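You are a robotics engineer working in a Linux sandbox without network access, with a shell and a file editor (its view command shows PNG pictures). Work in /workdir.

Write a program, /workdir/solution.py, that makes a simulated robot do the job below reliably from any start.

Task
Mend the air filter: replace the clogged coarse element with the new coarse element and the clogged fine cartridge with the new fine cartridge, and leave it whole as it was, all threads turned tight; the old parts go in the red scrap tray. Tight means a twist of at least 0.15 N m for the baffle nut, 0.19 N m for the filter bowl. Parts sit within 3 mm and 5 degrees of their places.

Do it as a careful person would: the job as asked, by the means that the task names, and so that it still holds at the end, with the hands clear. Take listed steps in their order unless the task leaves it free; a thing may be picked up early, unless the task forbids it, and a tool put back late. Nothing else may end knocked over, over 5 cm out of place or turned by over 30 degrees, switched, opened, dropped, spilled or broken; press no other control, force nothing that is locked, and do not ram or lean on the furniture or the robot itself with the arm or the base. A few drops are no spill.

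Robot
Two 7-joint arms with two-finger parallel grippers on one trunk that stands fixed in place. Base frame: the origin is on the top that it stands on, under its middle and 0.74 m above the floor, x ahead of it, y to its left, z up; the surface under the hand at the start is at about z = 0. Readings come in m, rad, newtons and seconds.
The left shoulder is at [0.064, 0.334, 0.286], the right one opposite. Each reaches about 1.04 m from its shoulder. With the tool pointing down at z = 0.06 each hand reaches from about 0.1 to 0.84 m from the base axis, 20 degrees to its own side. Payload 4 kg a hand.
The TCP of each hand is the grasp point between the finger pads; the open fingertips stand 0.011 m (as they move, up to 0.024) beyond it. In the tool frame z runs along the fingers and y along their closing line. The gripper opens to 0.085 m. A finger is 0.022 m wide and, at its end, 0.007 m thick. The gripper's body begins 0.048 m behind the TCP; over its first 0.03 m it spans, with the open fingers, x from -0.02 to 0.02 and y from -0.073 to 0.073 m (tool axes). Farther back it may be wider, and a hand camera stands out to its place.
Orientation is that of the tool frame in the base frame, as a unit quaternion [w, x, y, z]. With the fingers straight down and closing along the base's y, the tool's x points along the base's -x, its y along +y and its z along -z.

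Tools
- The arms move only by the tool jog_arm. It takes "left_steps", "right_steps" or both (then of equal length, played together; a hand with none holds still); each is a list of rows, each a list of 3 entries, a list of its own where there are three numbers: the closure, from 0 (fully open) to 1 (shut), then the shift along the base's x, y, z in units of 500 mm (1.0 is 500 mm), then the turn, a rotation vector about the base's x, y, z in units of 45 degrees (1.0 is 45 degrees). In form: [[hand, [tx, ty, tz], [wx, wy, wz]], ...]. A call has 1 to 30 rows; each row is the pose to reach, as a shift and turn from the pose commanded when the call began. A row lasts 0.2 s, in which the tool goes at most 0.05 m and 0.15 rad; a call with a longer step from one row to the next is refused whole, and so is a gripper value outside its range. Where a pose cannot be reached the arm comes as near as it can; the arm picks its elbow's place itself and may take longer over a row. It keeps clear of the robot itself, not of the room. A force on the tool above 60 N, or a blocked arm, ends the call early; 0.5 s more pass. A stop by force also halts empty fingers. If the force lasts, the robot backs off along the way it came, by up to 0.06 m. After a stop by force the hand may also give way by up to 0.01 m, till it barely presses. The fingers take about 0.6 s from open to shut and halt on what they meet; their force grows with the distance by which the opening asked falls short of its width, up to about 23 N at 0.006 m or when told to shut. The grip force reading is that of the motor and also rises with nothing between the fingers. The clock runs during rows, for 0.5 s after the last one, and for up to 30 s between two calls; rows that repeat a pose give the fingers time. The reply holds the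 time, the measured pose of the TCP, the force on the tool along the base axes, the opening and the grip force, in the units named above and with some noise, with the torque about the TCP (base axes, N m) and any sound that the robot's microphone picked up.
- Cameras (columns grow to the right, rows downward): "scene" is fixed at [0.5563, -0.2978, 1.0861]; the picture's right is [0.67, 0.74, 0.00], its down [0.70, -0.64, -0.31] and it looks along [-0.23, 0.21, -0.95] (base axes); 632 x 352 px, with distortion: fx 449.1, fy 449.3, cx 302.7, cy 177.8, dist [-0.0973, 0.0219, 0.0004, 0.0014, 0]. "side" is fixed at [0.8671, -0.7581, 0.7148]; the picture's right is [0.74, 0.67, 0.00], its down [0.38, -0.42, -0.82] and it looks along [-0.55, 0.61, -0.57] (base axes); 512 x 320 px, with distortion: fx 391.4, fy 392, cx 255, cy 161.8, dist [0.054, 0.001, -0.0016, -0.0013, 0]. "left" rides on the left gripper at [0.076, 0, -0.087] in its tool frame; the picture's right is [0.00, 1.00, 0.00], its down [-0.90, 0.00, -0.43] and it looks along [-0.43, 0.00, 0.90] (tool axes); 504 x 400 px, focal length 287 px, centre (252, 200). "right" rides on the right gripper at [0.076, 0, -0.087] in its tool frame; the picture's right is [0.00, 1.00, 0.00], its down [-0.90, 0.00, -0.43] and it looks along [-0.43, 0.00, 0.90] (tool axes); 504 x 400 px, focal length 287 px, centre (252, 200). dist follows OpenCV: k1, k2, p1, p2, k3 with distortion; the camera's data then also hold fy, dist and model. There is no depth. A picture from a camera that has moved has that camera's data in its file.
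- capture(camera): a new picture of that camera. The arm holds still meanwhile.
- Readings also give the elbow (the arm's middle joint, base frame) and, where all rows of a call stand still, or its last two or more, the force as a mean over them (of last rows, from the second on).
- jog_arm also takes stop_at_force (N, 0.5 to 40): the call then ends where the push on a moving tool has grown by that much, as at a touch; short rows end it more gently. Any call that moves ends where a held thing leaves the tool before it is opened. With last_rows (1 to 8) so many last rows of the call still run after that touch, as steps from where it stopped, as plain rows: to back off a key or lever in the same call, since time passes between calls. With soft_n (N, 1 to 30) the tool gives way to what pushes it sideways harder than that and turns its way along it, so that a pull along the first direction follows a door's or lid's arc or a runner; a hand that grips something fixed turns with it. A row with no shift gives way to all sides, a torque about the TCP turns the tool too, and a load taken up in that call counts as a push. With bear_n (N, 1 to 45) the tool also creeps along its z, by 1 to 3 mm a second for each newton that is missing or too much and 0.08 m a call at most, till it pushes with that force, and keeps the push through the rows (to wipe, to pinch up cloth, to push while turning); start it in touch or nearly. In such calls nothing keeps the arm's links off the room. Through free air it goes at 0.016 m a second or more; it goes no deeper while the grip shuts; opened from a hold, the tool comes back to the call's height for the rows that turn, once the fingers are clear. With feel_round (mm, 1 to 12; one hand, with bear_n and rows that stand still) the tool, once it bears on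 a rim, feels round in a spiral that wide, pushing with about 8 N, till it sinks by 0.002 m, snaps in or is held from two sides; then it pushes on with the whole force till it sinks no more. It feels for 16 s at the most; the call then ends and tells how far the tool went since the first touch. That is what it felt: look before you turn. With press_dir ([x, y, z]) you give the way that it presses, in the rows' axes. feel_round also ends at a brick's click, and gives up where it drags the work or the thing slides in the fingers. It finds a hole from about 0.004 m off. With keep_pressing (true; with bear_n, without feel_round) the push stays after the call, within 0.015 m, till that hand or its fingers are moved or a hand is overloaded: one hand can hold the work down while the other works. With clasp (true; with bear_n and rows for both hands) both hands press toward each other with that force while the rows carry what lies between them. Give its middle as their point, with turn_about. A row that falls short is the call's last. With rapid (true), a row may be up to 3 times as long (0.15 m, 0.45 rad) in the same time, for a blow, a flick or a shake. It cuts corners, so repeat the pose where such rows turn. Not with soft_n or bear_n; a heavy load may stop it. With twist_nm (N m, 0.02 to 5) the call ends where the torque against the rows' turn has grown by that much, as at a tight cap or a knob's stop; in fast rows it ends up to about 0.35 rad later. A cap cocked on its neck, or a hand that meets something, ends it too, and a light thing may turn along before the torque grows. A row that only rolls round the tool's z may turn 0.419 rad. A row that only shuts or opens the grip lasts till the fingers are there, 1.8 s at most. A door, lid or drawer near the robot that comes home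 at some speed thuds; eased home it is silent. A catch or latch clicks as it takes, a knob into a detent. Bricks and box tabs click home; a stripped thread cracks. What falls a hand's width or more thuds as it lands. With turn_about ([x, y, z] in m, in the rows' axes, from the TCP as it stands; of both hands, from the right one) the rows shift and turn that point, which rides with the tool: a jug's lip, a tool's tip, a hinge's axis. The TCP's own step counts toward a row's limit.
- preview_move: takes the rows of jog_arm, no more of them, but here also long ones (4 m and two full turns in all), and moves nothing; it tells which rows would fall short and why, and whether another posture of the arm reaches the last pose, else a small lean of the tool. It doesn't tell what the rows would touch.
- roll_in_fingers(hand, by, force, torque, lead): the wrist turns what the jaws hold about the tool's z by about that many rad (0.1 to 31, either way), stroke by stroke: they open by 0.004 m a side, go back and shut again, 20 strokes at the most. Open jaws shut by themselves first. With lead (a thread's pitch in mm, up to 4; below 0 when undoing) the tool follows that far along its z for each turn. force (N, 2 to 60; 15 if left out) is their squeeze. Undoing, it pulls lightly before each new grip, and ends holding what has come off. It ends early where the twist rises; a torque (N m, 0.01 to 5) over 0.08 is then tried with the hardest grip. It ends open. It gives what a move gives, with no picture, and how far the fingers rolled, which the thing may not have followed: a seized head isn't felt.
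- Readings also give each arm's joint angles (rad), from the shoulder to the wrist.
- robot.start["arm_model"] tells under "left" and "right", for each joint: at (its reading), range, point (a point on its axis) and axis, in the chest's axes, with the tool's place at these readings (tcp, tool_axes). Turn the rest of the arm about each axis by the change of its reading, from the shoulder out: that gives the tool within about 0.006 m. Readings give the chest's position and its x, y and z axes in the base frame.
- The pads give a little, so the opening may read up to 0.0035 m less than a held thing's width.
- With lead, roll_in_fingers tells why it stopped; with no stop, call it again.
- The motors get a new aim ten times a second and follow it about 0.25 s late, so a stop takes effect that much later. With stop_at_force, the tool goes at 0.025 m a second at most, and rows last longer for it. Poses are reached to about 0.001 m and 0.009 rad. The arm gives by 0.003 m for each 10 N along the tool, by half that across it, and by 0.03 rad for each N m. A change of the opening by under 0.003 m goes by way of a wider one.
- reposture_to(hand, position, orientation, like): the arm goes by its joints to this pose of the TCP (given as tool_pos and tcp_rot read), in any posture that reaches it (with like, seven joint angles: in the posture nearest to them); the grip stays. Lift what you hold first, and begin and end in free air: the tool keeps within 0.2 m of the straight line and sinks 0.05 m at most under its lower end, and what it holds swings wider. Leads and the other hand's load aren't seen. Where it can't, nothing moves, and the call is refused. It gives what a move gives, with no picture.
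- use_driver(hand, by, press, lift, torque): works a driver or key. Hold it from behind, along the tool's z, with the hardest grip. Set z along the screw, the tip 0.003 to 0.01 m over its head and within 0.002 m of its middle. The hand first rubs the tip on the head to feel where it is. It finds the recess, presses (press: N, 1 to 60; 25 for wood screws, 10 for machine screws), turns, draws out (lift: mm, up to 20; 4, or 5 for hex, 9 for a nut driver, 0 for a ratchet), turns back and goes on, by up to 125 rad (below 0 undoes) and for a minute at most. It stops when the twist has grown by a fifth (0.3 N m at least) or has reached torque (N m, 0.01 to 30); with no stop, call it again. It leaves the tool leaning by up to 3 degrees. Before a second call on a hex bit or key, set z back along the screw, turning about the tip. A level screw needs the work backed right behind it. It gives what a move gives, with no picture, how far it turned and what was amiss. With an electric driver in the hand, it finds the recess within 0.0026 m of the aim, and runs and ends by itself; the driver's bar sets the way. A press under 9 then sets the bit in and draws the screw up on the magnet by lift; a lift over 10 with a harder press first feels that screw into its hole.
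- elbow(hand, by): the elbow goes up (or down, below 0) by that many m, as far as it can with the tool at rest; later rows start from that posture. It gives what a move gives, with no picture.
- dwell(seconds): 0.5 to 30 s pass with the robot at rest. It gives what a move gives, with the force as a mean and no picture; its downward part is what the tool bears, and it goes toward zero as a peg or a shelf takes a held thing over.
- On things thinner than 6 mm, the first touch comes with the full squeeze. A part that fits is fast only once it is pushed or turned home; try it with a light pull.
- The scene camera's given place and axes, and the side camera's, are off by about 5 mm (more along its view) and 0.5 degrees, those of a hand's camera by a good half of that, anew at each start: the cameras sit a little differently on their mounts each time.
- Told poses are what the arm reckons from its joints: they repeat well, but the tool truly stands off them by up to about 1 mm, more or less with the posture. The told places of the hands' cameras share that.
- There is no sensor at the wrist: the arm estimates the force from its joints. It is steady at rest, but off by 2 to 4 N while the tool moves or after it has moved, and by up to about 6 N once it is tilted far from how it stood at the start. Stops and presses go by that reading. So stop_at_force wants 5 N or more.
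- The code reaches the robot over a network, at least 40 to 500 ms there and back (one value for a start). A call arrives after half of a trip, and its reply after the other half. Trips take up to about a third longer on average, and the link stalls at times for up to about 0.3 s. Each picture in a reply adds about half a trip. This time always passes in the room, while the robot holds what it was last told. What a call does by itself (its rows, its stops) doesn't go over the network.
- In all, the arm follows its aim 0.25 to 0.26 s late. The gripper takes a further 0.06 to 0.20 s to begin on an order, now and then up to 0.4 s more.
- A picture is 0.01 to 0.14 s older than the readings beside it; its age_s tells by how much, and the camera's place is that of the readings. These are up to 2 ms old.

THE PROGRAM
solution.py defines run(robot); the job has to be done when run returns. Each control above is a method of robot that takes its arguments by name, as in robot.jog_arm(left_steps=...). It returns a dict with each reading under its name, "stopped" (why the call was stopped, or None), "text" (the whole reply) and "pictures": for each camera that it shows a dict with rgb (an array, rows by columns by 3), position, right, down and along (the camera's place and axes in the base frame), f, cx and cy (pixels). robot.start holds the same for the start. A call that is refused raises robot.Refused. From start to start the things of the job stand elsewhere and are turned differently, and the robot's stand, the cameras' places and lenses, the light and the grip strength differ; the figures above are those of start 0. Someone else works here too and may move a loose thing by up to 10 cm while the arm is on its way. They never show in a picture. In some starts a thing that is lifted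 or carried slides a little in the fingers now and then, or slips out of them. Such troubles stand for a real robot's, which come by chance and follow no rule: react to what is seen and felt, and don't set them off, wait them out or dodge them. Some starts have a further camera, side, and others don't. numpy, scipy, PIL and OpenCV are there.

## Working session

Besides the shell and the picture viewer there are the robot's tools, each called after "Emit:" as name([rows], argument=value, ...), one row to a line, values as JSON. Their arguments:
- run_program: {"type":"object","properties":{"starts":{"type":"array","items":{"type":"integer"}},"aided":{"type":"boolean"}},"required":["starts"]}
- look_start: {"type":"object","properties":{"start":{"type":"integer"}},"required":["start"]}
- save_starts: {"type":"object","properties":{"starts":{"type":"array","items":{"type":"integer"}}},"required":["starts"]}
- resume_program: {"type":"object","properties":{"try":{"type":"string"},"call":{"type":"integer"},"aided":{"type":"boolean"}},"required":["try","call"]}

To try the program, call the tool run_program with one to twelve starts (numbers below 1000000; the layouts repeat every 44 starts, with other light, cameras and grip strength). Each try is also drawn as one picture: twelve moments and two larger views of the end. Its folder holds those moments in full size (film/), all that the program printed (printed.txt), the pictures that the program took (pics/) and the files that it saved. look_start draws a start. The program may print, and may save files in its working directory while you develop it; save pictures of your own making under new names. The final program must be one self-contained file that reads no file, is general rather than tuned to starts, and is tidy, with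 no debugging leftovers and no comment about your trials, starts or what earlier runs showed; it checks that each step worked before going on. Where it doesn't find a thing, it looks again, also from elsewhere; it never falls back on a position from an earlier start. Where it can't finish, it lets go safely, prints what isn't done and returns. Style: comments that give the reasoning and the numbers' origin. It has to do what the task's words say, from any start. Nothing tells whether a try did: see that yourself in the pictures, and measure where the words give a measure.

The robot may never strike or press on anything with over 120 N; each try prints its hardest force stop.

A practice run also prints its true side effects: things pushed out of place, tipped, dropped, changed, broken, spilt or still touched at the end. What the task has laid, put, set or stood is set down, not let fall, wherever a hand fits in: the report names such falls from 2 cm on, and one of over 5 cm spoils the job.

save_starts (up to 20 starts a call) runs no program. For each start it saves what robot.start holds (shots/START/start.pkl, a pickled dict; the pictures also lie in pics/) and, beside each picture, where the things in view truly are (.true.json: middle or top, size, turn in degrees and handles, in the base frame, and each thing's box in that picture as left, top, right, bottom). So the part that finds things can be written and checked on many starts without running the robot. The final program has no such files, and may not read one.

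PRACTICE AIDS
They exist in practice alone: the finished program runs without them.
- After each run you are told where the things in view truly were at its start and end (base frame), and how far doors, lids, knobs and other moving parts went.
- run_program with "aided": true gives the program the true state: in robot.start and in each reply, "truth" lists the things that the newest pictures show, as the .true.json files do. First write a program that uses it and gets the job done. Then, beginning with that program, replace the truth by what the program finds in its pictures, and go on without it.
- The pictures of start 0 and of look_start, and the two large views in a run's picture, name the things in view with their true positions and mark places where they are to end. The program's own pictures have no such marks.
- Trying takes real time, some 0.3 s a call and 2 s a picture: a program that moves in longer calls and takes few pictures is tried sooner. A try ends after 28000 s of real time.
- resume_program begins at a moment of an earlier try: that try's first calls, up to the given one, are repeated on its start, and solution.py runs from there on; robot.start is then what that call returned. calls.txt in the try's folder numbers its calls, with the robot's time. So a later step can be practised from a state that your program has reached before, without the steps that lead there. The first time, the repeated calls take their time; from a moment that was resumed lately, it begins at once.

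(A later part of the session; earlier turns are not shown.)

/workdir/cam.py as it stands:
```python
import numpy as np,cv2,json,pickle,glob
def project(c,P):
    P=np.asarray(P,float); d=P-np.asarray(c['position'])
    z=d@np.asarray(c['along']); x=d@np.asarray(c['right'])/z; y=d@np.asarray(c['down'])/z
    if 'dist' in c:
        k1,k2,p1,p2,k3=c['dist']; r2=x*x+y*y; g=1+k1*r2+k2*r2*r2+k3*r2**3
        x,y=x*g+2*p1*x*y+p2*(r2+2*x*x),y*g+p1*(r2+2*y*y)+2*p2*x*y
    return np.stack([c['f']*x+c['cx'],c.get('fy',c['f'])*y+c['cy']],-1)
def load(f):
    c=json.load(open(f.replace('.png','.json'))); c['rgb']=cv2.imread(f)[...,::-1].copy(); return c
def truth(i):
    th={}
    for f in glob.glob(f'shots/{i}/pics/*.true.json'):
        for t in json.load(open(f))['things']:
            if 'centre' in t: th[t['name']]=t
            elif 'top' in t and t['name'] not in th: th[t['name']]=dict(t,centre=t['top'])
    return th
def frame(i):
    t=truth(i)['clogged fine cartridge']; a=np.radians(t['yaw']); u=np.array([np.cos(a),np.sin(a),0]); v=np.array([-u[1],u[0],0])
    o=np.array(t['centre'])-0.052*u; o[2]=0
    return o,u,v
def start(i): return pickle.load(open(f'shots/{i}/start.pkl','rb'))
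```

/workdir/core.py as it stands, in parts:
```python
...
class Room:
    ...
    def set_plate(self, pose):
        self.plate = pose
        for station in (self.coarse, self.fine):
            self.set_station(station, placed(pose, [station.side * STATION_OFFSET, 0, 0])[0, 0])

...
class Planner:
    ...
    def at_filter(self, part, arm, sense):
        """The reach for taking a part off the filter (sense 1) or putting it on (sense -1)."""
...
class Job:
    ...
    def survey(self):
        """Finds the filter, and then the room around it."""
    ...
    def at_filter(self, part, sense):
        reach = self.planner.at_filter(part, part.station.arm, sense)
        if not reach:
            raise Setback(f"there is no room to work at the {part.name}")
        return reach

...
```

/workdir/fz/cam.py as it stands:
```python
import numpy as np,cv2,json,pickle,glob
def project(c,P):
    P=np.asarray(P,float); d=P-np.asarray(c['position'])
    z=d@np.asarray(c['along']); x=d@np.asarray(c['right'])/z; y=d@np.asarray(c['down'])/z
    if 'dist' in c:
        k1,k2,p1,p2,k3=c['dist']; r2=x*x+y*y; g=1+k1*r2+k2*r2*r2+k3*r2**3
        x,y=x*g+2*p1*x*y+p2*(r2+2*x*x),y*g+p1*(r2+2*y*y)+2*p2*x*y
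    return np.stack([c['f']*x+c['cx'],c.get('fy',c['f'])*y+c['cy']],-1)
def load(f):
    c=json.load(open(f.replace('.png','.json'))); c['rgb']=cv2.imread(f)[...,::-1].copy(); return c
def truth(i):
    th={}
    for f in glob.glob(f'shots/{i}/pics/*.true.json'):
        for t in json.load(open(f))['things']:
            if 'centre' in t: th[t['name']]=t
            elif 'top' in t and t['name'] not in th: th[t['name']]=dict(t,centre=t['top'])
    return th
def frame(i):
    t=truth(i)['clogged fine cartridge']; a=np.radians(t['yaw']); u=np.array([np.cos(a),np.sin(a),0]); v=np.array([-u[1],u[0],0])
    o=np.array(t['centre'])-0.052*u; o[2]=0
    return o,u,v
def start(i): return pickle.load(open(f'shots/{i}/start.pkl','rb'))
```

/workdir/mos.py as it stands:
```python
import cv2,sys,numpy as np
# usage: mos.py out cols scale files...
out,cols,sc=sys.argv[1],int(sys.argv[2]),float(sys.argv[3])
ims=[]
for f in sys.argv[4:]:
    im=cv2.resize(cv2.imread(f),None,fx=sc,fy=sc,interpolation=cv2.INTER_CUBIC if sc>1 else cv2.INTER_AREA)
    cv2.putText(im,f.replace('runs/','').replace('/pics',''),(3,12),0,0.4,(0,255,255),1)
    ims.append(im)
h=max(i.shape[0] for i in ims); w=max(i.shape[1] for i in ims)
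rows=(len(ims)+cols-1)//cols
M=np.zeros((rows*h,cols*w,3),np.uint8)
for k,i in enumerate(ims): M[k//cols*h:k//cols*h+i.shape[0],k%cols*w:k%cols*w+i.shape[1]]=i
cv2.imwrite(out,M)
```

```bash
cd /workdir && cat src/b_vision.py
```

```text
# -------------------------------------------------------------------------------------- vision

def ramp(value, zero, one):
    return np.clip((value - zero) / (one - zero), 0, 1)


class View:
    """A picture, sorted into colours, with the camera that took it."""

    def __init__(self, picture):
        self.position = np.array(picture["position"], float)
        self.axes = np.array([picture[name] for name in ("right", "down", "along")], float)
        self.focal = np.array([picture["f"], picture.get("fy", picture["f"])])
        self.centre = np.array([picture["cx"], picture["cy"]])
        self.lens = np.array(picture.get("dist", np.zeros(5)), float)
        self.logs = np.log(cv2.GaussianBlur(picture["rgb"].astype(np.float32), (0, 0), 0.7) + 4)
        self.sight = np.full(self.logs.shape[:2], 9, np.float32)    # the distance to what hides it

        # The bench's blue paint is the reference for white and for brightness. Against grey it
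        # has 0.26 less red and 0.23 more blue than green, in logarithms.
        red, green, blue = np.moveaxis(self.logs, 2, 0)
        red, blue = red - green, blue - green
        bluest = np.percentile((blue - red)[::4, ::4], 90)
        paint = (blue - red > np.clip(bluest - 0.12, 0.15, 0.28)) & (blue > 0.03) & (green > 3.6)
        if paint.sum() > 500:
            red = red - np.median(red[paint]) - 0.26
            blue = blue - np.median(blue[paint]) + 0.23
        light = green - np.median(green[paint] if paint.sum() > 500 else green)
        # Shadows and sheen come and go, so light and dark are judged against what is around.
        size = 2 * int(0.018 * self.focal[0] / max(self.position[2], 0.15)) + 1
        around = cv2.medianBlur(np.clip(128 + 64 * light[::2, ::2], 0, 255).astype(np.uint8), size)
        relief = light - (cv2.resize(around, light.shape[::-1]).astype(np.float32) - 128) / 64
        cool = blue - red
        grey = ramp(np.hypot(red, blue + 0.04), 0.26, 0.16)
        dull = ramp(np.hypot(red + 0.1, blue - 0.12), 0.4, 0.27)
        self.colours = {
            "bench": ramp(cool, 0.2, 0.36) * ramp(blue, 0.02, 0.1) * ramp(light, -1.1, -0.8),
            "orange": ramp(blue, -0.1, -0.5) * ramp(red + blue, -0.05, -0.3) * ramp(red, -0.1, 0),
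            "red": ramp(red, 0.1, 0.45) * ramp(red + blue, -0.1, 0.1),
            "paper": grey * ramp(light, -0.1, 0.15),
            "white": grey * ramp(light, -0.45, -0.15),
            "green": ramp(red, -0.12, -0.35) * ramp(blue, 0.02, -0.15),
            "brown": ramp(cool, -0.1, -0.4) * ramp(cool, -1.5, -1.2) * ramp(red + blue, 0.35, 0.15),
            "blue": np.maximum(ramp(cool, 0.6, 0.85) * ramp(blue, 0.15, 0.3),
                               ramp(relief, 0.15, 0.3) * ramp(cool, 0.4, 0.5)),
            "dark": np.maximum(ramp(relief, -0.12, -0.4) * dull, grey * ramp(light, 0.1, -0.15)),
        }
        self.light = light

    @property
    def open(self):
        """1 where nothing is in the way at any distance, else 0."""
        return (self.sight > 8).astype(np.float32)

    def project(self, points):
        local = (points - self.position) @ self.axes.T
        flat = local[..., :2] / np.maximum(local[..., 2:], 0.01)
        x, y = flat[..., 0], flat[..., 1]
        k1, k2, p1, p2, k3 = self.lens
        r2 = np.minimum(x * x + y * y, 2.0)     # the lens model holds only inside the picture
        gain = 1 + r2 * (k1 + r2 * (k2 + r2 * k3))
        bent = np.stack([x * gain + 2 * p1 * x * y + p2 * (r2 + 2 * x * x),
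                         y * gain + 2 * p2 * x * y + p1 * (r2 + 2 * y * y)], axis=-1)
        return bent * self.focal + self.centre

    def ground(self, pixels, height=0.0):
        """Where the rays through these pixels meet a level plane."""
        flat = (np.reshape(pixels, (-1, 1, 2)) - self.centre) / self.focal
        flat = cv2.undistortPoints(flat, np.eye(3), self.lens)[:, 0]
        rays = np.column_stack([flat, np.ones(len(flat))]) @ self.axes
        reach = (height - self.position[2]) / np.minimum(rays[:, 2:], -0.05)
        return self.position + rays * reach

    def read(self, image, points):
        """An image's values at points in space; zero outside of the picture."""
        pixels = np.clip(self.project(points), -9, 9999).astype(np.float32)
        flat = pixels.reshape(-1, pixels.shape[-2], 2)
        values = np.vstack([cv2.remap(image, flat[k:k + 30000], None, cv2.INTER_LINEAR)
                            for k in range(0, len(flat), 30000)])
        return values.reshape(pixels.shape[:-1] + image.shape[2:])

    def sees(self, points):
        return self.read(self.sight, points) > np.abs((points - self.position) @ self.axes[2])

    def any_of(self, colours):
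        return np.max([self.colours[name] for name in colours], axis=0)

    def share(self, colour, points):
        """The share of the points that are seen to have this colour."""
        return self.read(self.colours[colour] * self.open, points).mean(axis=-1)

    def shows(self, part):
        """Whether most of a part would be in sight, if it were where it is thought to be."""
        rim = outline(self, part.foot[None], part.axis[None], part.kind.shape[0], 0)
        return self.sees(rim).mean() > 0.75

    def misses(self, part):
        """Whether a part's place is in sight, and the part is plainly not there."""
        inside = outline(self, part.foot[None], part.axis[None], part.kind.shape[0], -0.004)
        return self.shows(part) and self.read(self.any_of(part.colours), inside).mean() < 0.1

    def hide_robot(self, centres, radii):
        """Marks what these balls cover. The robot is grey and black, so colours stay in view."""
        depths = (centres - self.position) @ self.axes[2]
        pixels = self.project(centres)
        for k in np.argsort(-depths):
            if depths[k] > radii[k] and np.abs(pixels[k]).max() < 3000:
                size = int(self.focal[0] * radii[k] / depths[k]) + 2
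                cv2.circle(self.sight, tuple(map(int, pixels[k])), size, float(depths[k]), -1)
        vivid = self.any_of(("bench", "orange", "red", "green"))
        self.sight[(vivid > 0.9) & (self.light > -0.9)] = 9

    def hull(self, corners):
        """1 for the pixels that a convex body with these corners covers, else 0."""
        pixels = np.clip(self.project(corners), -3000, 3000).astype(np.int32)
        return cv2.fillConvexPoly(np.zeros_like(self.sight), cv2.convexHull(pixels), 1)

    def hide(self, mask, depth=0):
        self.sight = np.minimum(self.sight, np.where(mask > 0, np.float32(depth), np.float32(9)))

    def blobs(self, colour, height, least, most, gap=1):
        """Middles of the patches of a colour whose areas, at that height, lie between two sizes."""
        mask = (self.colours[colour] * self.open > 0.5).astype(np.uint8)
        mask = cv2.morphologyEx(mask, cv2.MORPH_CLOSE, np.ones((gap, gap), np.uint8))
        _, _, stats, pixels = cv2.connectedComponentsWithStats(mask)
        if len(pixels) < 2:
            return np.zeros((0, 3))
        points = self.ground(pixels[1:], height)
        scale = (points - self.position) @ self.axes[2] / self.focal[0]
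        areas = stats[1:, cv2.CC_STAT_AREA] * scale ** 2
        return points[(areas > least) & (areas < most)]


def best_pose(score, seeds, reach):
    """The best pose (x, y, yaw) within reach of any seed, with its score."""
    around = np.arange(-reach, reach + 0.005, 0.012)
    offsets = grid(around, around, np.arange(0, np.pi, np.pi / 18))
    results = [(0.0, None)]
    for seed in seeds:
        poses = offsets + at_height(seed, 0)
        results += [climb(score, pose, (0.006, 0.006, 0.08), 5)
                    for pose in poses[np.argsort(-score(poses))[:3]]]
    return max(results, key=lambda result: result[0])


def plate_score(view, bands):
    """Scores poses by an orange rim with the bench just outside and grey housings inside."""
    inner, outer = (np.vstack([rectangle(*(PLATE[:2] + side * band), PLATE[2]) for band in bands])
                    for side in (-1, 1))
    housings = rectangle(0.07, 0.022, HOUSING_TOP, 6)
    contrast = (view.colours["orange"] - view.colours["bench"]) * view.open
    return lambda poses: (view.read(contrast, placed(poses, inner)).mean(axis=-1)
                          - view.read(contrast, placed(poses, outer)).mean(axis=-1)
                          - view.share("orange", placed(poses, housings))) / 2


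def fit_plate(view, pose):
    """The plate's pose as this view has it, from a rough one. None if too little of it shows."""
    around = np.arange(-0.024, 0.025, 0.008)
    poses = pose + grid(around, around, [0])
    rough = poses[np.argmax(plate_score(view, (0.006, 0.014))(poses))]
    pixel = np.linalg.norm(at_height(pose, 0) - view.position) / view.focal[0]
    score, pose = climb(plate_score(view, (1.5 * pixel, 3 * pixel)), rough, (0.004, 0.004, 0.03), 5)
    shown = view.sees(placed(pose, rectangle(*PLATE))).mean()
    return pose if shown > 0.35 and score > 0.35 * shown else None


def nut_vote(view, plate):
    """Above zero if the blue nut shows on the plate's first filter, below zero on its second."""
    top = grid(*[np.linspace(-0.011, 0.011, 5)] * 2, [NUT.seat + NUT.height])
    first, second = (placed(plate, top + [side * STATION_OFFSET, 0, 0]) for side in (-1, 1))
    cool = np.clip(view.logs[..., 2] - view.logs[..., 0], 0, 1)
    shown = view.sees(first) & view.sees(second)
    return ((view.read(cool, first) - view.read(cool, second)) * shown).mean()


def find_plate(views):
    """The plate's pose, with its x pointing from the coarse filter to the fine one."""
    found = [best_pose(plate_score(view, (0.006, 0.014)), view.blobs("orange", 0, 0.002, 0.04, 5),
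                       0.072) for view in views]
    score, pose = max(found, key=lambda result: result[0])
    if score < 0.45:
        return None
    fits = [(view, fit_plate(view, pose)) for view in views]
    vote = sum(nut_vote(view, fit) for view, fit in fits if fit is not None)
    return pose + [0, 0, np.pi * (vote < 0)] if abs(vote) > 0.15 else None


def spill(view, colour, size, margin, poses):
    """How much of a box's colour shows just outside of it.

    Where a wall's outside shows, the colour reaches past the rim, but not past the foot as well.
    """
    rings = (placed(poses, rectangle(*(size[:2] + margin), height)) for height in (size[2], 0))
    return np.minimum(*(view.read(view.colours[colour], ring) for ring in rings)).mean(axis=-1)


def find_box(view, colour, size, seeds):
    """The score and pose of an open box of one colour."""
    rim, foot = (rectangle(*(size[:2] - 0.007), height) for height in (size[2], 0.005))
    inside = np.vstack([rim, foot[::2], rectangle(*size[:2] / 2, size[2], 4)])

    def score(poses):
        return (view.share(colour, placed(poses, inside)) - spill(view, colour, size, 0.006, poses)
                - view.share("bench", placed(poses, np.vstack([rim, foot]))))

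    return best_pose(score, seeds, 0.6 * size[:2].max())


def find_tray(view):
    """The tray's score and pose; None for the pose if it does not show.

    Where an end of it is out of sight, its colour draws the fit toward what does show. So the fit
    is refined mainly by what speaks against it: bench inside of its rim, or red outside.
    """
    def agreement(poses):
        rim = placed(poses, rectangle(*(TRAY[:2] - 0.004), TRAY[2], 24))
        return (0.3 * view.share("red", rim) - view.share("bench", rim)
                - spill(view, "red", TRAY, 0.004, poses))

    score, pose = find_box(view, "red", TRAY, view.blobs("red", TRAY[2], 0.002, 0.05, 3))
    if score < 0.45:
        return score, None
    around = np.arange(-0.04, 0.041, 0.004)
    poses = pose + grid(around, around, [0])
    return score, climb(agreement, poses[np.argmax(agreement(poses))], (0.003, 0.003, 0.03), 3)[1]


def leaflet_face(across, up):
    """Points on the leaflet's face, from the middle of its lower edge; 1 is its rim."""
    return grid(across, up)[:, [0, 1, 1]] * LEAFLET


def find_leaflet(views, plate):
    """The leaflet is a sheet that hides the bench, with bench before and beside it."""
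    face = leaflet_face(np.linspace(-0.96, 0.96, 12), np.linspace(0.03, 0.97, 8))
    rim = np.vstack([leaflet_face(np.linspace(-0.96, 0.96, 16), [0.03]),
                     leaflet_face((-0.96, 0.96), np.linspace(0.03, 0.97, 8))])
    beside = np.vstack([grid(np.linspace(-0.2, 0.2, 16), [-0.01], [0]),
                        leaflet_face((-1.05, 1.05), np.linspace(0.03, 0.97, 8))])

    def score(poses):
        return sum(view.share("paper", placed(poses, np.vstack([face, rim])))
                   - 3 * view.share("bench", placed(poses, np.vstack([face, rim])))
                   + view.share("bench", placed(poses, beside)) for view in views)

    # It stands beside the filter and faces it, so that whoever works there can read it.
    offsets = grid(np.arange(-0.3, 0.31, 0.03), np.arange(0.06, 0.42, 0.03),
                   np.arange(-0.6, 0.61, 0.15))
    poses = placed(plate, offsets)[0] + (0, 0, plate[2])
    found = [climb(score, pose, (0.015, 0.015, 0.07))
             for pose in poses[np.argsort(-score(poses))[:5]]]
    score, pose = max(found, key=lambda result: result[0])
    return pose if score > 0.6 else None


def bench_points(view):
    """Points of the bench's top that a picture shows, without specks and the dark blue sign."""
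    mask = (view.colours["bench"] * view.open > 0.9) & (view.light > -0.45)
    mask = cv2.morphologyEx(mask.astype(np.uint8), cv2.MORPH_OPEN, np.ones((11, 11), np.uint8))
    pixels = 3 * np.argwhere(mask[::3, ::3])[:, ::-1]
    return view.ground(pixels) if len(pixels) else np.zeros((0, 3))


def outline(view, anchors, axes, piece, grow):
    """Points round the silhouettes of cylinders that are grown (or shrunk) all round."""
    radius, low, high = piece
    eye = unit(view.position - anchors)
    side = unit(np.cross(axes, eye))
    front = np.cross(side, axes)
    facing = np.sign((axes * eye).sum(axis=1))[:, None]
    # The camera's side of a cylinder is outlined by its far end, the other side by its near end.
    count = 2 * int(radius / 0.0013)
    angles = np.r_[(np.arange(count) + 0.5) * TURN / count, 0, 0, 0, np.pi, np.pi, np.pi]
    ends = np.r_[-np.sign(np.sin(angles[:count])), -0.6, 0, 0.6, -0.6, 0, 0.6] * facing
    along = (low + high) / 2 + ends * ((high - low) / 2 + grow)
    ring = np.cos(angles)[:, None] * side[:, None] + np.sin(angles)[:, None] * front[:, None]
    return anchors[:, None] + along[..., None] * axes[:, None] + (radius + grow) * ring


def find_part(view, ground, part, piece, seeds):
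    """Yields a standing and a lying fit (score, foot, axis) with a piece of the part at each seed.

    The height of a seed is that of what would carry the part there; ground marks such things.
    """
    kind, anchor = part.kind, np.mean(piece[1:])
    layers = np.dstack([view.logs, view.any_of(part.colours)])
    # In the tray a part takes on much of its red. A bowl is too faint to be allowed that doubt.
    red = view.colours["red"] * (1 if kind is BOWL else 0.15)
    foreign = np.maximum(view.any_of({"green", "brown", "paper", "blue"} - set(part.colours)), red)
    foreign = np.maximum(foreign - layers[..., 3], 0)

    def pose_of(poses):
        """Feet and axes from the piece's place (x, y, z), the heading and the slope."""
        axes = np.cos(poses[:, 4:]) * spin(poses[:, 3])[:, :, 0] + np.sin(poses[:, 4:]) * UP
        return poses[:, :3] - anchor * axes, axes

    def score(poses, pieces, band):
        # Its own colours just inside of each outline and not outside, and a sharp change across it.
        total = 0
        for each in pieces:
            inner, outer = (outline(view, *pose_of(poses), each, grow) for grow in (-band, band))
            change = view.read(layers, inner) - view.read(layers, outer)
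            edge = np.tanh(np.linalg.norm(change[..., :3], axis=-1) / 0.35)
            shown = view.sees(inner) & view.sees(outer)     # what is hidden is weak evidence
            total += np.where(shown, 0.4 * change[..., 3] + 0.6 * edge, 0.3).mean(axis=1)
        return total / len(pieces) - 0.05 * np.abs(np.sin(2 * poses[:, 4]))     # few lie aslant

    def best(poses, pieces, band, steps):
        rough = poses[np.argmax(score(poses, pieces, max(band, 0.0022)))]
        return climb(lambda poses: score(poses, pieces, band), rough, steps, 3)

    def likeness(pose, band):
        # It must show, have no other thing's colour, and be on something that a part can rest on.
        feet, axes = pose_of(pose[None])
        inner, outer = (outline(view, feet, axes, piece, grow) for grow in (-band, 2 * band))
        value = (ramp(view.sees(inner).mean(), 0.2, 0.5)
                 * ramp(view.read(foreign, inner).mean(), 0.5, 0.1)
                 * ramp(view.read(ground, outer).mean(), 0.1, 0.6))
        if kind is CARTRIDGE:       # their caps are all alike, so a side that shows has to fit
            eye, axis = unit(view.position - pose[:3]), axes[0]
            side = (pose[:3] + np.linspace(-0.015, 0.015, 9)[:, None] * axis
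                    + kind.radius * unit(eye - (eye @ axis) * axis))
            value *= max(ramp(view.share(part.colours[0], side), 0, 0.25),
                         ramp(abs(eye @ axis), 0.95, 0.98))
        return value

    around, yaws = np.linspace(-0.018, 0.018, 10), headings(96)
    for seed in seeds:
        band = max(0.0012, 1.4 * np.linalg.norm(seed - view.position) / view.focal[0])
        start = np.r_[seed, 0, 0]
        standing = best(start + grid(around, around, [anchor], [0], [np.pi / 2]), kind.shape, band,
                        (0.002, 0.002, 0, 0, 0))
        # A lying part is found by the piece and then swung round it; its far end may be propped up.
        pose = best(start + grid(around, around, [kind.radius], yaws[:48:4], [0]), [piece], band,
                    (0.002, 0.002, 0, 0.08, 0))[1]
        slopes = {0, 0.2 * np.sign(kind.height / 2 - anchor)}
        lying = best(pose + grid([0], [0], [0], yaws, slopes), kind.shape, band,
                     (0.002, 0.002, 0, 0.04, 0))
        for value, pose in (standing, lying):
            (foot,), (axis,) = pose_of(pose[None])
            yield value * likeness(pose, band), foot, axis


def find_plug(view, centre):
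    """A filter's axis, from its bowl's black drain plug. None if that does not show near centre."""
    def score(points):
        feet = np.column_stack([points, np.full(len(points), BOWL.seat)])
        axes = np.tile(UP, (len(feet), 1))
        inner, outer = (view.read(view.light, outline(view, feet, axes, BOWL.shape[1], grow))
                        for grow in (-0.0012, 0.0012))
        return np.tanh((outer - inner) / 0.3).mean(axis=1)

    around = np.arange(-0.03, 0.031, 0.0015)
    points = centre[:2] + grid(around, around)
    value, point = climb(score, points[np.argmax(score(points))], (0.001, 0.001), 2)
    return at_height(point, 0) if value > 0.7 else None


def find_foot(view, part):
    """1 if a cartridge's bore is at its supposed foot, -1 if not, 0 if neither end shows well."""
    facing = part.axis @ unit(view.position - part.middle)
    end = part.middle + np.sign(facing) * part.axis * part.kind.height / 2
    ring = spin(headings(16))[:, :, 0] @ frame_along(part.axis).T
    middle, rim = (end + np.vstack([radius * ring for radius in radii])
                   for radii in ((0.001, 0.003), (0.0085, 0.0105)))
    if abs(facing) < 0.4 or np.linalg.norm(view.position - end) > 0.36 or not view.sees(rim).all():
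        return 0
    # The bore is darker than the cap by 0.5 to 1.4 in logarithms; a closed cap varies by 0.2.
    bore = np.median(view.read(view.light, rim)) - np.median(view.read(view.light, middle)) > 0.35
    return 1 if bore == (facing < 0) else -1


def part_seeds(view, ground, part, piece, points):
    """Those of a raster of points, 4 mm apart, at which a piece of a part stands out most."""
    def blur(layer, size):
        raster = view.read(layer * view.open, points + height * UP)
        return cv2.GaussianBlur(raster, (0, 0), size * piece[0] / 0.004)

    height = min(np.mean(piece[1:]), part.kind.radius)      # the lower of standing and lying
    colour = view.colours[part.colours[0]]
    contrast = (blur(colour, 0.7) - blur(colour, 2)) * ramp(blur(ground, 2), 0.05, 0.4)
    peaks = (contrast == cv2.dilate(contrast, np.ones((9, 9), np.uint8))) & (contrast > 0.03)
    return points[peaks][np.argsort(-contrast[peaks])]
```

```bash
cd /workdir && ls runs/054_start4020 runs/054_start4020/pics && cat runs/054_start4020/calls.txt && cat > t_4020.py <<'EOF'
import os; os.environ['OMP_NUM_THREADS']='1'
import cam,core,numpy as np,glob,sys
from core import *
class R:
    def __init__(s,i,d):
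        s.start=cam.start(i); s.d=d
    def capture(s,camera):
        f=sorted(glob.glob(f'{s.d}/pics/*_{camera}.png'))[-1]
        return {'pictures':{camera:cam.load(f)}}
job=Job(R(4020,'runs/054_start4020'))
job.survey()
r=job.room
np.set_printoptions(precision=3,suppress=True)
print('plate',r.plate,'leaf',r.leaflet,'bin',r.bin,r.bin_score,'tray',r.tray,'extent',r.extent)
for p in (r.new_element,r.new_cartridge): print(p.name,p.place,p.foot,p.axis)
print(cam.frame(4020))
for k,t in cam.truth(4020).items(): print(k,t.get('centre'),t.get('yaw'))
for arm in job.arms:
    for b in (r.coarse_bowl,r.fine_bowl):
        re=job.planner.at_filter(b,arm,1); print(arm.side,b.name,re and re.cost)
EOF
python t_4020.py; python mos.py v/m.png 2 1 runs/054_start4020/pics/00[1-4]*.png
```

```text
runs/054_start4020:
calls.txt
film
film.png
pics
printed.txt
solution.py

runs/054_start4020/pics:
000_left.json
000_left.png
000_right.json
000_right.png
000_scene.json
000_scene.png
000_side.json
000_side.png
001_scene.json
001_scene.png
002_right.json
002_right.png
003_left.json
003_left.png
004_side.json
004_side.png
1 0.1 s capture
2 0.2 s capture
3 0.3 s capture
4 0.4 s capture
plate [ 0.15  -0.187  1.569] leaf [-0.051 -0.319  1.387] bin [-0.294 -0.633  1.631] 0.8213793 tray [0.143 0.069 1.555] extent [[-0.609 -0.313]
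 [ 0.602  0.537]]
new element bench [ 0.256 -0.234  0.   ] [0. 0. 1.]
new cartridge bench [ 0.24  -0.385  0.   ] [0. 0. 1.]
(array([ 0.15, -0.18,  0.  ]), array([0., 1., 0.]), array([-1.,  0.,  0.]))
new coarse element [0.259, -0.229, 0.017] 135.0
new fine cartridge [0.262, -0.388, 0.028] -74.0
baffle nut [0.15, -0.232, 0.102] 90.0
filter bowl [0.15, -0.128, 0.109] 90.0
clogged coarse element [0.15, -0.232, 0.079] 90.0
clogged fine cartridge [0.15, -0.128, 0.09] 90.0
red scrap tray [0.145, 0.08, 0.018] 90.0
left coarse filter's bowl None
left fine filter's bowl 1.4190651189017578
right coarse filter's bowl None
right fine filter's bowl 1.4438702373472347
```

View /workdir/v/m.png

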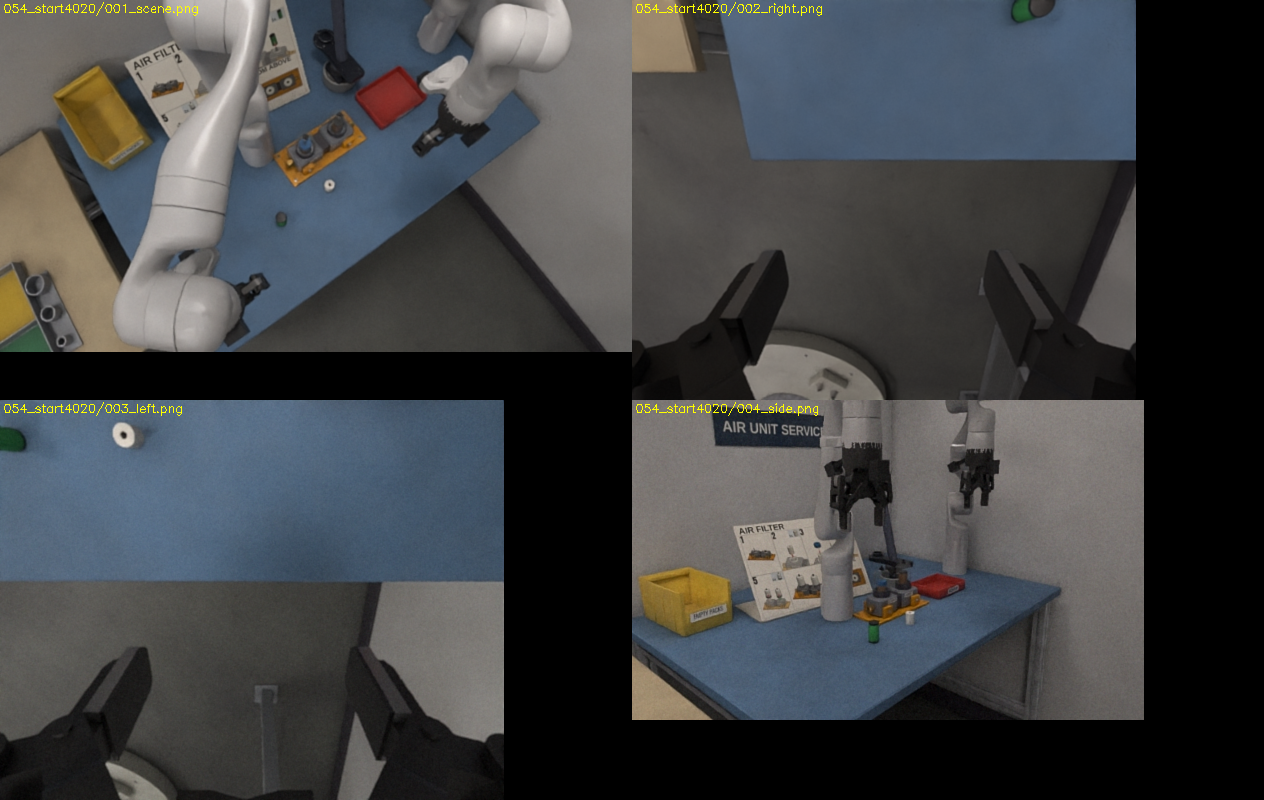

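```bash
cd /workdir && cat src/c_motion.py
```

```text
# -------------------------------------------------------------------------------------- solids
# A solid is (middle, axes, half sizes, padding, whether its cross section is round).

def box(middle, half, axes, pad):
    return middle, axes, half, pad, False


def block(pose, middle, half, pad, tip=0.0):
    """A box that is given in the frame of a thing on the bench."""
    return box(placed(pose, middle)[0, 0], half, spin(pose[2]) @ rotation([tip, 0, 0]), pad)


def rod(one, other, radius):
    one, other = np.array(one, float), np.array(other, float)
    half = (0, 0, np.linalg.norm(other - one) / 2)
    return (one + other) / 2, frame_along(unit(other - one)), half, radius, False


def drum(foot, axis, radius, height, pad):
    return foot + axis * height / 2, frame_along(axis), (radius, radius, height / 2), pad, True


def gaps(solids, centres, radii):
    """Each ball's distance to the nearest solid; below zero inside of one."""
    middle, axes, half, pad, is_round = (np.array(item, np.float32) for item in zip(*solids))
    points = np.reshape(centres, (-1, 3)).astype(np.float32)
    x, y, z = (np.abs(points @ axes[:, :, k].T - (middle * axes[:, :, k]).sum(axis=1))
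               for k in range(3))
    is_round = is_round > 0
    x[:, is_round] = np.hypot(x[:, is_round], y[:, is_round])
    y[:, is_round] = 0
    x, y, z = x - half[:, 0], y - half[:, 1], z - half[:, 2]
    outside = np.sqrt(np.maximum(x, 0) ** 2 + np.maximum(y, 0) ** 2 + np.maximum(z, 0) ** 2)
    inside = np.minimum(np.maximum(np.maximum(x, y), z), 0)
    return (outside + inside - pad).min(axis=1).reshape(np.shape(centres)[:-1]) - radii


def part_balls(kind, foot, axis):
    """A held part as three rings of balls."""
    size = min(kind.radius / 3, kind.height / 2)
    angle, height = grid(headings(6), np.linspace(size, kind.height - size, 3)).T
    ring = kind.radius - size
    local = np.column_stack([ring * np.cos(angle), ring * np.sin(angle), height])
    return np.column_stack([local @ frame_along(axis).T + foot, np.full(len(local), size)])


TUCKED = np.array([-0.35, 0, 2.05, 0, 1.44])    # joints 2 to 6 of an arm that swings past the mast


def route(chain, start, goal, on_hand, clearance, laden):
    """Postures that lead from start to goal with room to spare, or None.

    This is a lazy road map in joint space: the cheapest way through a set of postures is tested leg
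    by leg, and legs that fail are struck out. A load is carried low, so that it cannot fall far.
    """
    ends = np.array([start, goal])
    end_balls = arm_balls(chain, ends, on_hand)[0]
    end_gaps = clearance(ends)

    def free(joints):
        # Two centimetres of room are wanted; less will do close to an end that has less itself.
        balls = arm_balls(chain, joints, on_hand)[0]
        away = np.linalg.norm(balls[:, None] - end_balls, axis=-1).max(axis=-1)
        return clearance(joints) > np.minimum(0.02, (end_gaps + 0.2 * away).min(axis=1)) - 0.003

    def leg_free(one, other):
        balls = arm_balls(chain, np.linspace(one, other, 5), on_hand)[0]
        length = np.linalg.norm(np.diff(balls, axis=0), axis=-1).sum(axis=0).max()
        return free(np.linspace(one, other, int(length / 0.02) + 3)).all()

    if end_gaps[1] < -0.003:
        return None
    if leg_free(start, goal):
        return [goal]
    pos, rot = chain.forward(ends)[:2]
    raised = [chain.inverse(pos + lift * UP, rot, ends)
              for lift in (0.03, 0.06, 0.09, 0.13, 0.18, 0.25)]
    chance = np.random.default_rng(0)
    nodes, verdicts = ends, {}
    for count in (0, 80, 300):
        wobble = chance.normal(size=(count, 7)) * [0.4, 0.3, 0, 0.35, 0, 0.15, 0.7]
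        wobble[:, 5] -= wobble[:, 1] + wobble[:, 3]     # keeps the tool about as upright as it was
        fresh = start + chance.random((count, 1)) * (goal - start)
        fresh[::2, 1:6] += np.sqrt(chance.random((count // 2, 1))) * (TUCKED - fresh[::2, 1:6])
        fresh = fresh + wobble if count else np.vstack(raised)
        fresh = fresh[chain.usable(fresh, 0.7)]
        nodes = np.vstack([nodes, fresh[free(fresh)]]) if len(fresh) else nodes
        tcp = chain.forward(nodes)[0]
        length = np.linalg.norm(tcp[:, None] - tcp, axis=-1)
        cost = (length * (1 + (4 * (tcp[:, None, 2] + tcp[:, 2]) if laden else 0))
                + 0.1 * np.linalg.norm(nodes[:, None] - nodes, axis=-1) + 0.01)
        for (one, other), verdict in verdicts.items():
            if not verdict:
                cost[one, other] = cost[other, one] = 0
        for _ in range(400):
            before = dijkstra(cost, indices=1, return_predecessors=True)[1]
            if before[0] < 0:
                break
            path = [0]
            while path[-1] != 1:
                path.append(before[path[-1]])
            for one, other in zip(path, path[1:]):
                if (one, other) not in verdicts:
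                    verdicts[one, other] = leg_free(nodes[one], nodes[other])
                if not verdicts[one, other]:
                    cost[one, other] = cost[other, one] = 0
                    break
            else:
                return list(nodes[path[1:]])
    return None


# ----------------------------------------------------------------------------------------- arm

class Slipped(Setback):
    """The fingers have lost what they held."""


class Arm:
    """One arm, moved to poses in the base frame."""

    def __init__(self, robot, side, readings):
        self.robot, self.side, self.readings = robot, side, readings
        self.chain = Chain(robot.start, side)
        self.column = [rod(*item) for item in column(self.chain)]
        self.closure = np.clip(1 - self.opening / FULL_OPENING, 0, 1)
        self.part = None            # what the fingers hold
        self.hold = None            # its foot and axis in the tool frame
        self.span = 0.0             # the opening at which they took it
        self.aim = self.pos, self.rot
        self.way_out = UP           # the direction in which the hand leaves where it is

    @property
    def pos(self):
        return np.array(self.readings[self.side + "_tool_pos"])

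    @property
    def rot(self):
        return Rotation.from_quat(np.roll(self.readings[self.side + "_tcp_rot"], -1)).as_matrix()

    @property
    def joints(self):
        return np.array(self.readings[self.side + "_joint angles"])

    @property
    def opening(self):
        return self.readings[self.side + "_opening"]

    @property
    def foot(self):
        """Where the foot of the held part is."""
        return self.pos + self.rot @ self.hold[0]

    @property
    def stride(self):
        """The length of a row. A load goes slowly, so that it would not roll far if it fell."""
        return 0.02 if self.part else 0.038

    @property
    def lost_load(self):
        return self.part is not None and self.opening < 0.6 * self.span

    def on_hand(self):
        """Balls on the hand as it is now, and on its load."""
        balls = hand_balls(self.opening)
        return np.vstack([balls, part_balls(self.part.kind, *self.hold)]) if self.part else balls

    def solids(self):
        """The moving links as they stand, for the other arm to keep clear of."""
        points = self.chain.forward(self.joints)[2][0]
        tip, knuckles, wrist = (self.pos - back * self.rot[:, 2] for back in (0.02, 0.13, 0.31))
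        return [rod(points[1], points[3], 0.075), rod(points[3], points[5], 0.07),
                rod(wrist, knuckles, 0.06),
                box(knuckles + 0.03 * self.rot[:, 0], (0.07, 0.05, 0.04), self.rot, 0.015),
                box(tip - 0.02 * self.rot[:, 2], (0.02, 0.075, 0.06), self.rot, 0.015)]

    def clearance(self, joints, on_hand, solids):
        """For each posture, the room left to the solids and the height above the bench."""
        centres, radii = arm_balls(self.chain, joints, on_hand)
        hand = slice(len(on_hand))
        # The arm picks its elbow's place itself, so the elbow needs more room than its size.
        radii[hand.stop:] += 0.005 * (7 - np.abs(np.arange(-6, 8)))
        own = gaps(self.column, centres[:, hand], radii[hand]).min(axis=1)
        return (np.minimum(gaps(solids, centres, radii).min(axis=1), own - 0.005),
                (centres[..., 2] - radii).min(axis=1))

    def call(self, tool, expected=None, **arguments):
        """Runs a tool that moves, and tells whether it ended at the expected kind of stop."""
        try:
            reply = getattr(self.robot, tool)(**arguments)
        except self.robot.Refused as refusal:
            raise Setback(f"{tool} was refused: {refusal}")
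        self.readings.update(reply)
        stopped = reply["stopped"]
        if stopped or tool != "jog_arm":
            self.aim = self.pos, self.rot
        if self.lost_load or (self.part and "left the tool" in (stopped or "")):
            raise Slipped(f"the {self.part.name} slipped out of the fingers")
        if stopped and not (expected and expected in stopped):
            raise Setback(stopped)
        return bool(stopped)

    def send(self, rows, expected=None, **options):
        """Plays rows of (closure, position, rotation). The robot wants them relative to its aim."""
        pos, rot = self.aim
        steps = [[float(closure), ((to_pos - pos) / 0.5).tolist(),
                  (rotation_vector(to_rot @ rot.T) / (np.pi / 4)).tolist()]
                 for closure, to_pos, to_rot in rows]
        self.closure, self.aim = rows[-1][0], rows[-1][1:]
        stopped = self.call("jog_arm", expected, **{self.side + "_steps": steps}, **options)
        if np.linalg.norm(self.pos - self.aim[0]) > 0.008 and "bear_n" not in options:
            # The robot gives up an aim that is out of reach, but keeps one that meets resistance.
            if np.linalg.norm(self.readings[self.side + "_contact_force"]) < 8:
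                self.aim = self.pos, self.rot
            raise Setback(f"the {self.side} hand fell short of {rows[-1][1].round(3)}")
        return stopped

    def follow(self, poses, **options):
        """Passes through poses, 21 to a call so that no call turns the tool near half round."""
        for first in range(0, len(poses), 21):
            if self.send([(self.closure, *pose) for pose in poses[first:first + 21]], **options):
                return True
        return False

    def line(self, pos, rot):
        """Poses on the straight way from the aim, at most a stride and 0.11 rad apart."""
        from_pos, from_rot = self.aim
        shift, turn = pos - from_pos, rotation_vector(rot @ from_rot.T)
        count = int(max(np.linalg.norm(shift) / self.stride, np.linalg.norm(turn) / 0.11)) + 1
        return [(from_pos + share * shift, rotation(share * turn) @ from_rot)
                for share in np.arange(1, count + 1) / count]

    def arrive(self):
        """After a move in free air: tells whether the pose is as good as it gets.

        Each move ends up to a millimetre off by chance, so only a larger miss counts in full.
        """
        pos, rot = self.aim
        shift, turn = self.pos - pos, rotation_vector(self.rot @ rot.T)
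        exact = np.abs(shift).max() < 0.0012 and np.linalg.norm(turn) < 0.016
        share = 0.3 if exact else 1.0
        self.aim = pos + share * shift, rotation(share * turn) @ rot
        return exact

    def glide(self, pos, rot=None):
        """Goes straight through free air, and makes up for what is missing."""
        rot = self.aim[1] if rot is None else rot
        for _ in range(2):
            self.follow(self.line(pos, rot))
            if self.arrive():
                break

    def feel_to(self, pos, force):
        """Goes slowly to a place. Tells whether a touch ended the move before that."""
        return self.follow(self.line(pos, self.aim[1]), stop_at_force=force,
                           expected="as much as was asked")

    def probe(self, height, force):
        return self.feel_to(at_height(self.aim[0], height), force)

    def back_out(self, distance):
        """Goes back the way it came, as far as it can."""
        try:
            self.feel_to(self.aim[0] + distance * self.way_out, 20)
        except Slipped:
            raise
        except Setback:
            pass

    def reposture(self, start, goal):
        """Goes by the joints, in short hops: on a long one the robot may make its own detour."""
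        postures = np.linspace(start, goal, int(np.abs(goal - start)[:6].max() / 0.6) + 2)[1:]
        for posture, tcp, tool in zip(postures, *self.chain.forward(postures)[:2]):
            self.call("reposture_to", hand=self.side, position=tcp.tolist(), like=posture.tolist(),
                      orientation=np.roll(Rotation.from_matrix(tool).as_quat(), 1).tolist())

    def drive(self, path, pos, rot, solids):
        """Follows postures to a pose.

        Led by its hand, the arm lets the elbow stray by 0.1 m, and more in a wide swing. So it goes
        by the joints if the elbow has strayed already, is to swing wide or has little room.
        """
        joints, self.way_out = self.joints, UP
        legs = list(zip([joints] + path, path))
        dense = np.vstack([np.linspace(*leg, 500) for leg in legs])
        tcp, tool, points, _ = self.chain.forward(dense)
        if (abs(joints[2]) > 0.4 or abs(joints[4]) > 1.9 or np.ptp(dense[:, 0]) > 1.2
                or gaps(solids, points[:, 3], 0.06).min() < 0.1):
            for leg in legs:
                self.reposture(*leg)
            return self.glide(pos, rot)
        tcp += np.linspace(self.aim[0] - tcp[0], pos - tcp[-1], len(tcp))   # the model's own error
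        turns = np.linalg.norm(rotation_vector(tool[1:] @ tool[:-1].transpose(0, 2, 1)), axis=1)
        shifts = np.linalg.norm(np.diff(tcp, axis=0), axis=1)
        rows = np.cumsum(np.maximum(shifts / self.stride, turns / 0.1))
        picks = np.searchsorted(rows, np.linspace(0, rows[-1], int(rows[-1]) + 2)[1:-1]) + 1
        self.follow([(tcp[k], tool[k]) for k in picks] + [(pos, rot)])
        if not self.arrive():
            self.glide(pos, rot)

    def rolling(self, pos, rot, angle, rise=0.0, closure=1.0):
        """Rows that roll the upright tool by an angle, rising evenly meanwhile.

        The wrist manages 0.23 rad a row; at any more the arm swings its elbow round to help.
        """
        count = int(abs(angle) / 0.23) + 1
        return [(closure, pos + share * rise * UP, spin(share * angle) @ rot)
                for share in np.arange(1, count + 1) / count]

    def regripping(self, kind, pos, angle):
        """Rows that open a little, roll the hand round the part, let it settle and shut again."""
        rot, loose = self.aim[1], 1 - (kind.width + 0.01) / FULL_OPENING
        rows = [(self.closure, pos, rot), (loose, pos, rot)]
        rows += self.rolling(pos, rot, angle, closure=loose)
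        return rows + [rows[-1], (1.0, *rows[-1][1:])]

    def regrip(self, part, pos, angle):
        self.send(self.regripping(part.kind, pos, angle))
        self.check_grip(part)

    def roll_to(self, rot):
        """The roll about the vertical from the aim to this rotation."""
        return rotation_vector(rot @ self.aim[1].T)[2]

    def press(self, force, **options):
        """Pushes along the tool with a force, and takes the push off again."""
        if not self.send([(1.0, *self.aim)] * 6, "sank and bears", bear_n=force, **options):
            # The push stays in the robot's aim: the arm gives by 0.3 mm for each newton.
            self.aim = self.pos - 0.0003 * force * UP, self.aim[1]
            self.send([(1.0, self.pos, self.aim[1])])

    def open(self, width):
        self.part = None
        self.send([(1 - min(width / FULL_OPENING, 1), *self.aim)])

    def check_grip(self, part):
        if abs(self.opening - part.span(self.pos, self.rot)) > 0.005:
            raise Setback(f"the fingers shut to {self.opening:.3f} m, not on the {part.name}")

    def shut(self, part):
        self.send([(1.0, *self.aim)])
        self.check_grip(part)

    def carry(self, part):
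        """Notes that the fingers hold a part, and how."""
        self.part, part.place = part, "hand"
        part.fallen = part.elusive = part.crowded = False
        self.hold, self.span = part.hold(self.pos, self.rot), self.opening
        part.misses.clear()
```

```bash
cd /workdir && cat >> t_4020.py <<'EOF'
p0=np.array([0.15,-0.18,np.pi/2])
for dy in (-0.012,-0.009,-0.006,-0.003,0,0.003,0.006):
    row=[]
    for dx in (-0.012,-0.009,-0.006,-0.003,0,0.003,0.006):
        r.set_plate(p0+(dx,dy,0))
        c=[job.planner.at_filter(r.coarse_bowl,arm,1) for arm in job.arms]
        row.append('/'.join('%4.1f(%3.1f)'%(x.cost,x.turn) if x else '   -     ' for x in c[:1]))
    print(dy,row)
EOF
python t_4020.py | tail -7; sed -n 1,140p src/a_head.py
```

```text
-0.012 ['   -     ', '   -     ', '   -     ', '   -     ', '   -     ', '   -     ', ' 5.6(1.0)']
-0.009 ['   -     ', '   -     ', '   -     ', '   -     ', '   -     ', ' 5.7(1.0)', ' 5.2(1.0)']
-0.006 ['   -     ', '   -     ', '   -     ', '   -     ', ' 5.7(1.0)', ' 5.2(1.0)', ' 4.8(1.0)']
-0.003 ['   -     ', '   -     ', '   -     ', ' 5.7(1.0)', ' 5.2(1.0)', ' 4.8(1.0)', ' 4.3(2.0)']
0 ['   -     ', '   -     ', ' 5.6(1.0)', ' 5.2(1.0)', ' 4.8(1.0)', ' 4.3(2.0)', ' 3.8(2.0)']
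0.003 ['   -     ', ' 5.6(1.0)', ' 5.1(1.0)', ' 4.7(1.0)', ' 4.3(2.0)', ' 3.8(2.0)', ' 3.3(2.0)']
0.006 [' 5.6(1.0)', ' 5.1(1.0)', ' 4.7(1.0)', ' 4.3(2.0)', ' 3.7(2.0)', ' 3.2(2.0)', ' 2.8(2.0)']
"""Service a two-stage air filter with a two-armed robot.

The fixed cameras give a rough map of the bench, a hand camera refines each place just before the
hand goes there, and touch gives the last millimetre. All lengths are in metres, all angles in
radians. The sizes of parts, furniture and robot were measured in pictures and by touch.
"""
import itertools
from contextlib import suppress
from dataclasses import dataclass, field, replace

import cv2
import numpy as np
from scipy.sparse.csgraph import dijkstra
from scipy.spatial.transform import Rotation

UP = np.array([0.0, 0.0, 1.0])
TURN = 2 * np.pi
FULL_OPENING = 0.085
MOST_SLIDE = 0.014  # a load that touches down this much early may just have slid in the fingers
PINCH = 0.017       # a part that is hard to get at is held this far past the TCP, by the pads' ends
HOVER = 0.135       # with the TCP this high the fingers clear any loose part, wherever it has gone

PLATE = np.array([0.125, 0.055, 0.005])     # half length, half width, thickness
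STATION_OFFSET = 0.052                      # from the plate's middle to either filter
HOUSING_TOP = 0.062
HOUSINGS = np.array([0.088, 0.035, HOUSING_TOP])    # both together, as one block on the plate
TRAY = np.array([0.085, 0.065, 0.035])      # half length, half width, height
TRAY_FLOOR = 0.004
BIN = np.array([0.075, 0.118, 0.125])       # the yellow parts bin, likewise
CAMERA = np.array([0.076, 0, -0.087])       # a hand camera's place in the tool frame
LEAFLET = np.array([0.21, 0.153, 0.265])    # half width, how far its face leans back, height


@dataclass(frozen=True)
class Kind:
    """What a kind of part is like. All are round, so a foot point and an axis give their pose."""
    radius: float
    height: float
    width: float            # the opening that the fingers read when they hold it
    grip: float             # the TCP's height above its foot when it is held
    seat: float             # its foot's height when it is fitted
    shape: tuple            # the cylinders that a camera sees: (radius, from, to)
    reversible: bool        # whether its ends are alike
    pitch: float = 0.0      # of its thread, if it has one
    travel: float = 0.0     # from where the thread takes to where it is home
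    twists: tuple = ()      # tightening torques in N m: the one aimed at, then ones that will do


# The fingertips reach 0.023 m past the TCP. The grips keep them above the bench for the flat nut,
# above the neck for the inserts and above the collar for a bowl. Of the clear bowls only the collar
# and the drain plug show. The twists are twice what the job asks, then a fifth more than it asks.
BOWL = Kind(0.0255, 0.094, 0.0485, 0.054, HOUSING_TOP, ((0.0255, 0, 0.018), (0.007, 0.079, 0.087)),
            False, 0.002, 0.004, (0.38, 0.3, 0.23))
PLUG_GRIP, PLUG_WIDTH = 0.0895, 0.0148      # pads this far from a bowl's foot just clear its dome
NUT = Kind(0.0155, 0.013, 0.0307, 0.0265, 0.096, ((0.0155, 0, 0.013),),
           True, 0.001, 0.006, (0.3, 0.24, 0.18))
ELEMENT = Kind(0.013, 0.034, 0.0257, 0.04, HOUSING_TOP, ((0.013, 0, 0.034),), True)
CARTRIDGE = Kind(0.014, 0.055, 0.028, 0.044, HOUSING_TOP, ((0.014, 0, 0.055),), False)


@dataclass(eq=False)
class Part:
    name: str
    kind: Kind
    colours: tuple              # the one that tells it apart, then any other that it has
    station: "Station"
    place: str                  # "filter", "bench", "hand", "tray" or "lost"
    foot: np.ndarray = None     # for a lost part, where it was last known to be
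    axis: np.ndarray = field(default_factory=UP.copy)
    rise: float = 0.0           # how far up its thread the turns so far should have brought it
    fallen: bool = False        # whether it has slipped from the fingers and not been held since
    elusive: bool = False       # whether a search of the whole bench has failed to find it
    crowded: bool = False       # whether its neighbours have to make room for the hand
    sure: bool = True           # whether it is known which of its ends is the foot
    misses: list = field(default_factory=list)      # places where it seemed to be, and was not

    @property
    def middle(self):
        return self.foot + self.axis * self.kind.height / 2

    @property
    def anchors(self):
        """The middles of the pieces of it that show."""
        return self.foot + np.outer(np.mean(np.array(self.kind.shape)[:, 1:], axis=1), self.axis)

    @property
    def upright(self):
        return self.axis[2] > 0.9

    @property
    def lying(self):
        return abs(self.axis[2]) < 0.5

    def span(self, pos, rot):
        """The opening at which the fingers hold it: end to end, by a bowl's plug, or across."""
        if abs(self.axis @ rot[:, 1]) > 0.7:
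            return self.kind.height
        along = (pos + PINCH * rot[:, 2] - self.foot) @ self.axis
        return PLUG_WIDTH if self.lying and along > PLUG_GRIP - 0.01 else self.kind.width

    def hold(self, pos, rot):
        """Its foot and axis in the tool frame, once the pads have centred it and lined it up."""
        middle, axis = (self.middle - pos) @ rot * (1, 0, 1), self.axis @ rot
        axis = unit(axis * ((0, 1, 0) if abs(axis[1]) > 0.7 else (1, 0, 1)))
        return middle - axis * self.kind.height / 2, axis

    def lose(self):
        """Notes that it is not where, or not as, it seemed to be."""
        self.misses.append(self.middle)
        self.place = "lost"

    def turn_over(self):
        self.foot, self.axis = self.foot + self.axis * self.kind.height, -self.axis


@dataclass(eq=False)
class Station:
    """One of the two filters on the plate."""
    side: int                   # the end of the plate that it is on
    pin: tuple                  # radius and top of the stud or spigot in its middle
    centre: np.ndarray = None
    felt: bool = False          # whether the centre was found by touch, not only seen
    arm: "Arm" = None


class Setback(Exception):
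    """A step did not work; the caller may try again in another way."""


# ------------------------------------------------------------------------------------ geometry

def rotation(vector):
    return Rotation.from_rotvec(vector).as_matrix()


def rotation_vector(matrix):
    return Rotation.from_matrix(matrix).as_rotvec()


def spin(angle):
```

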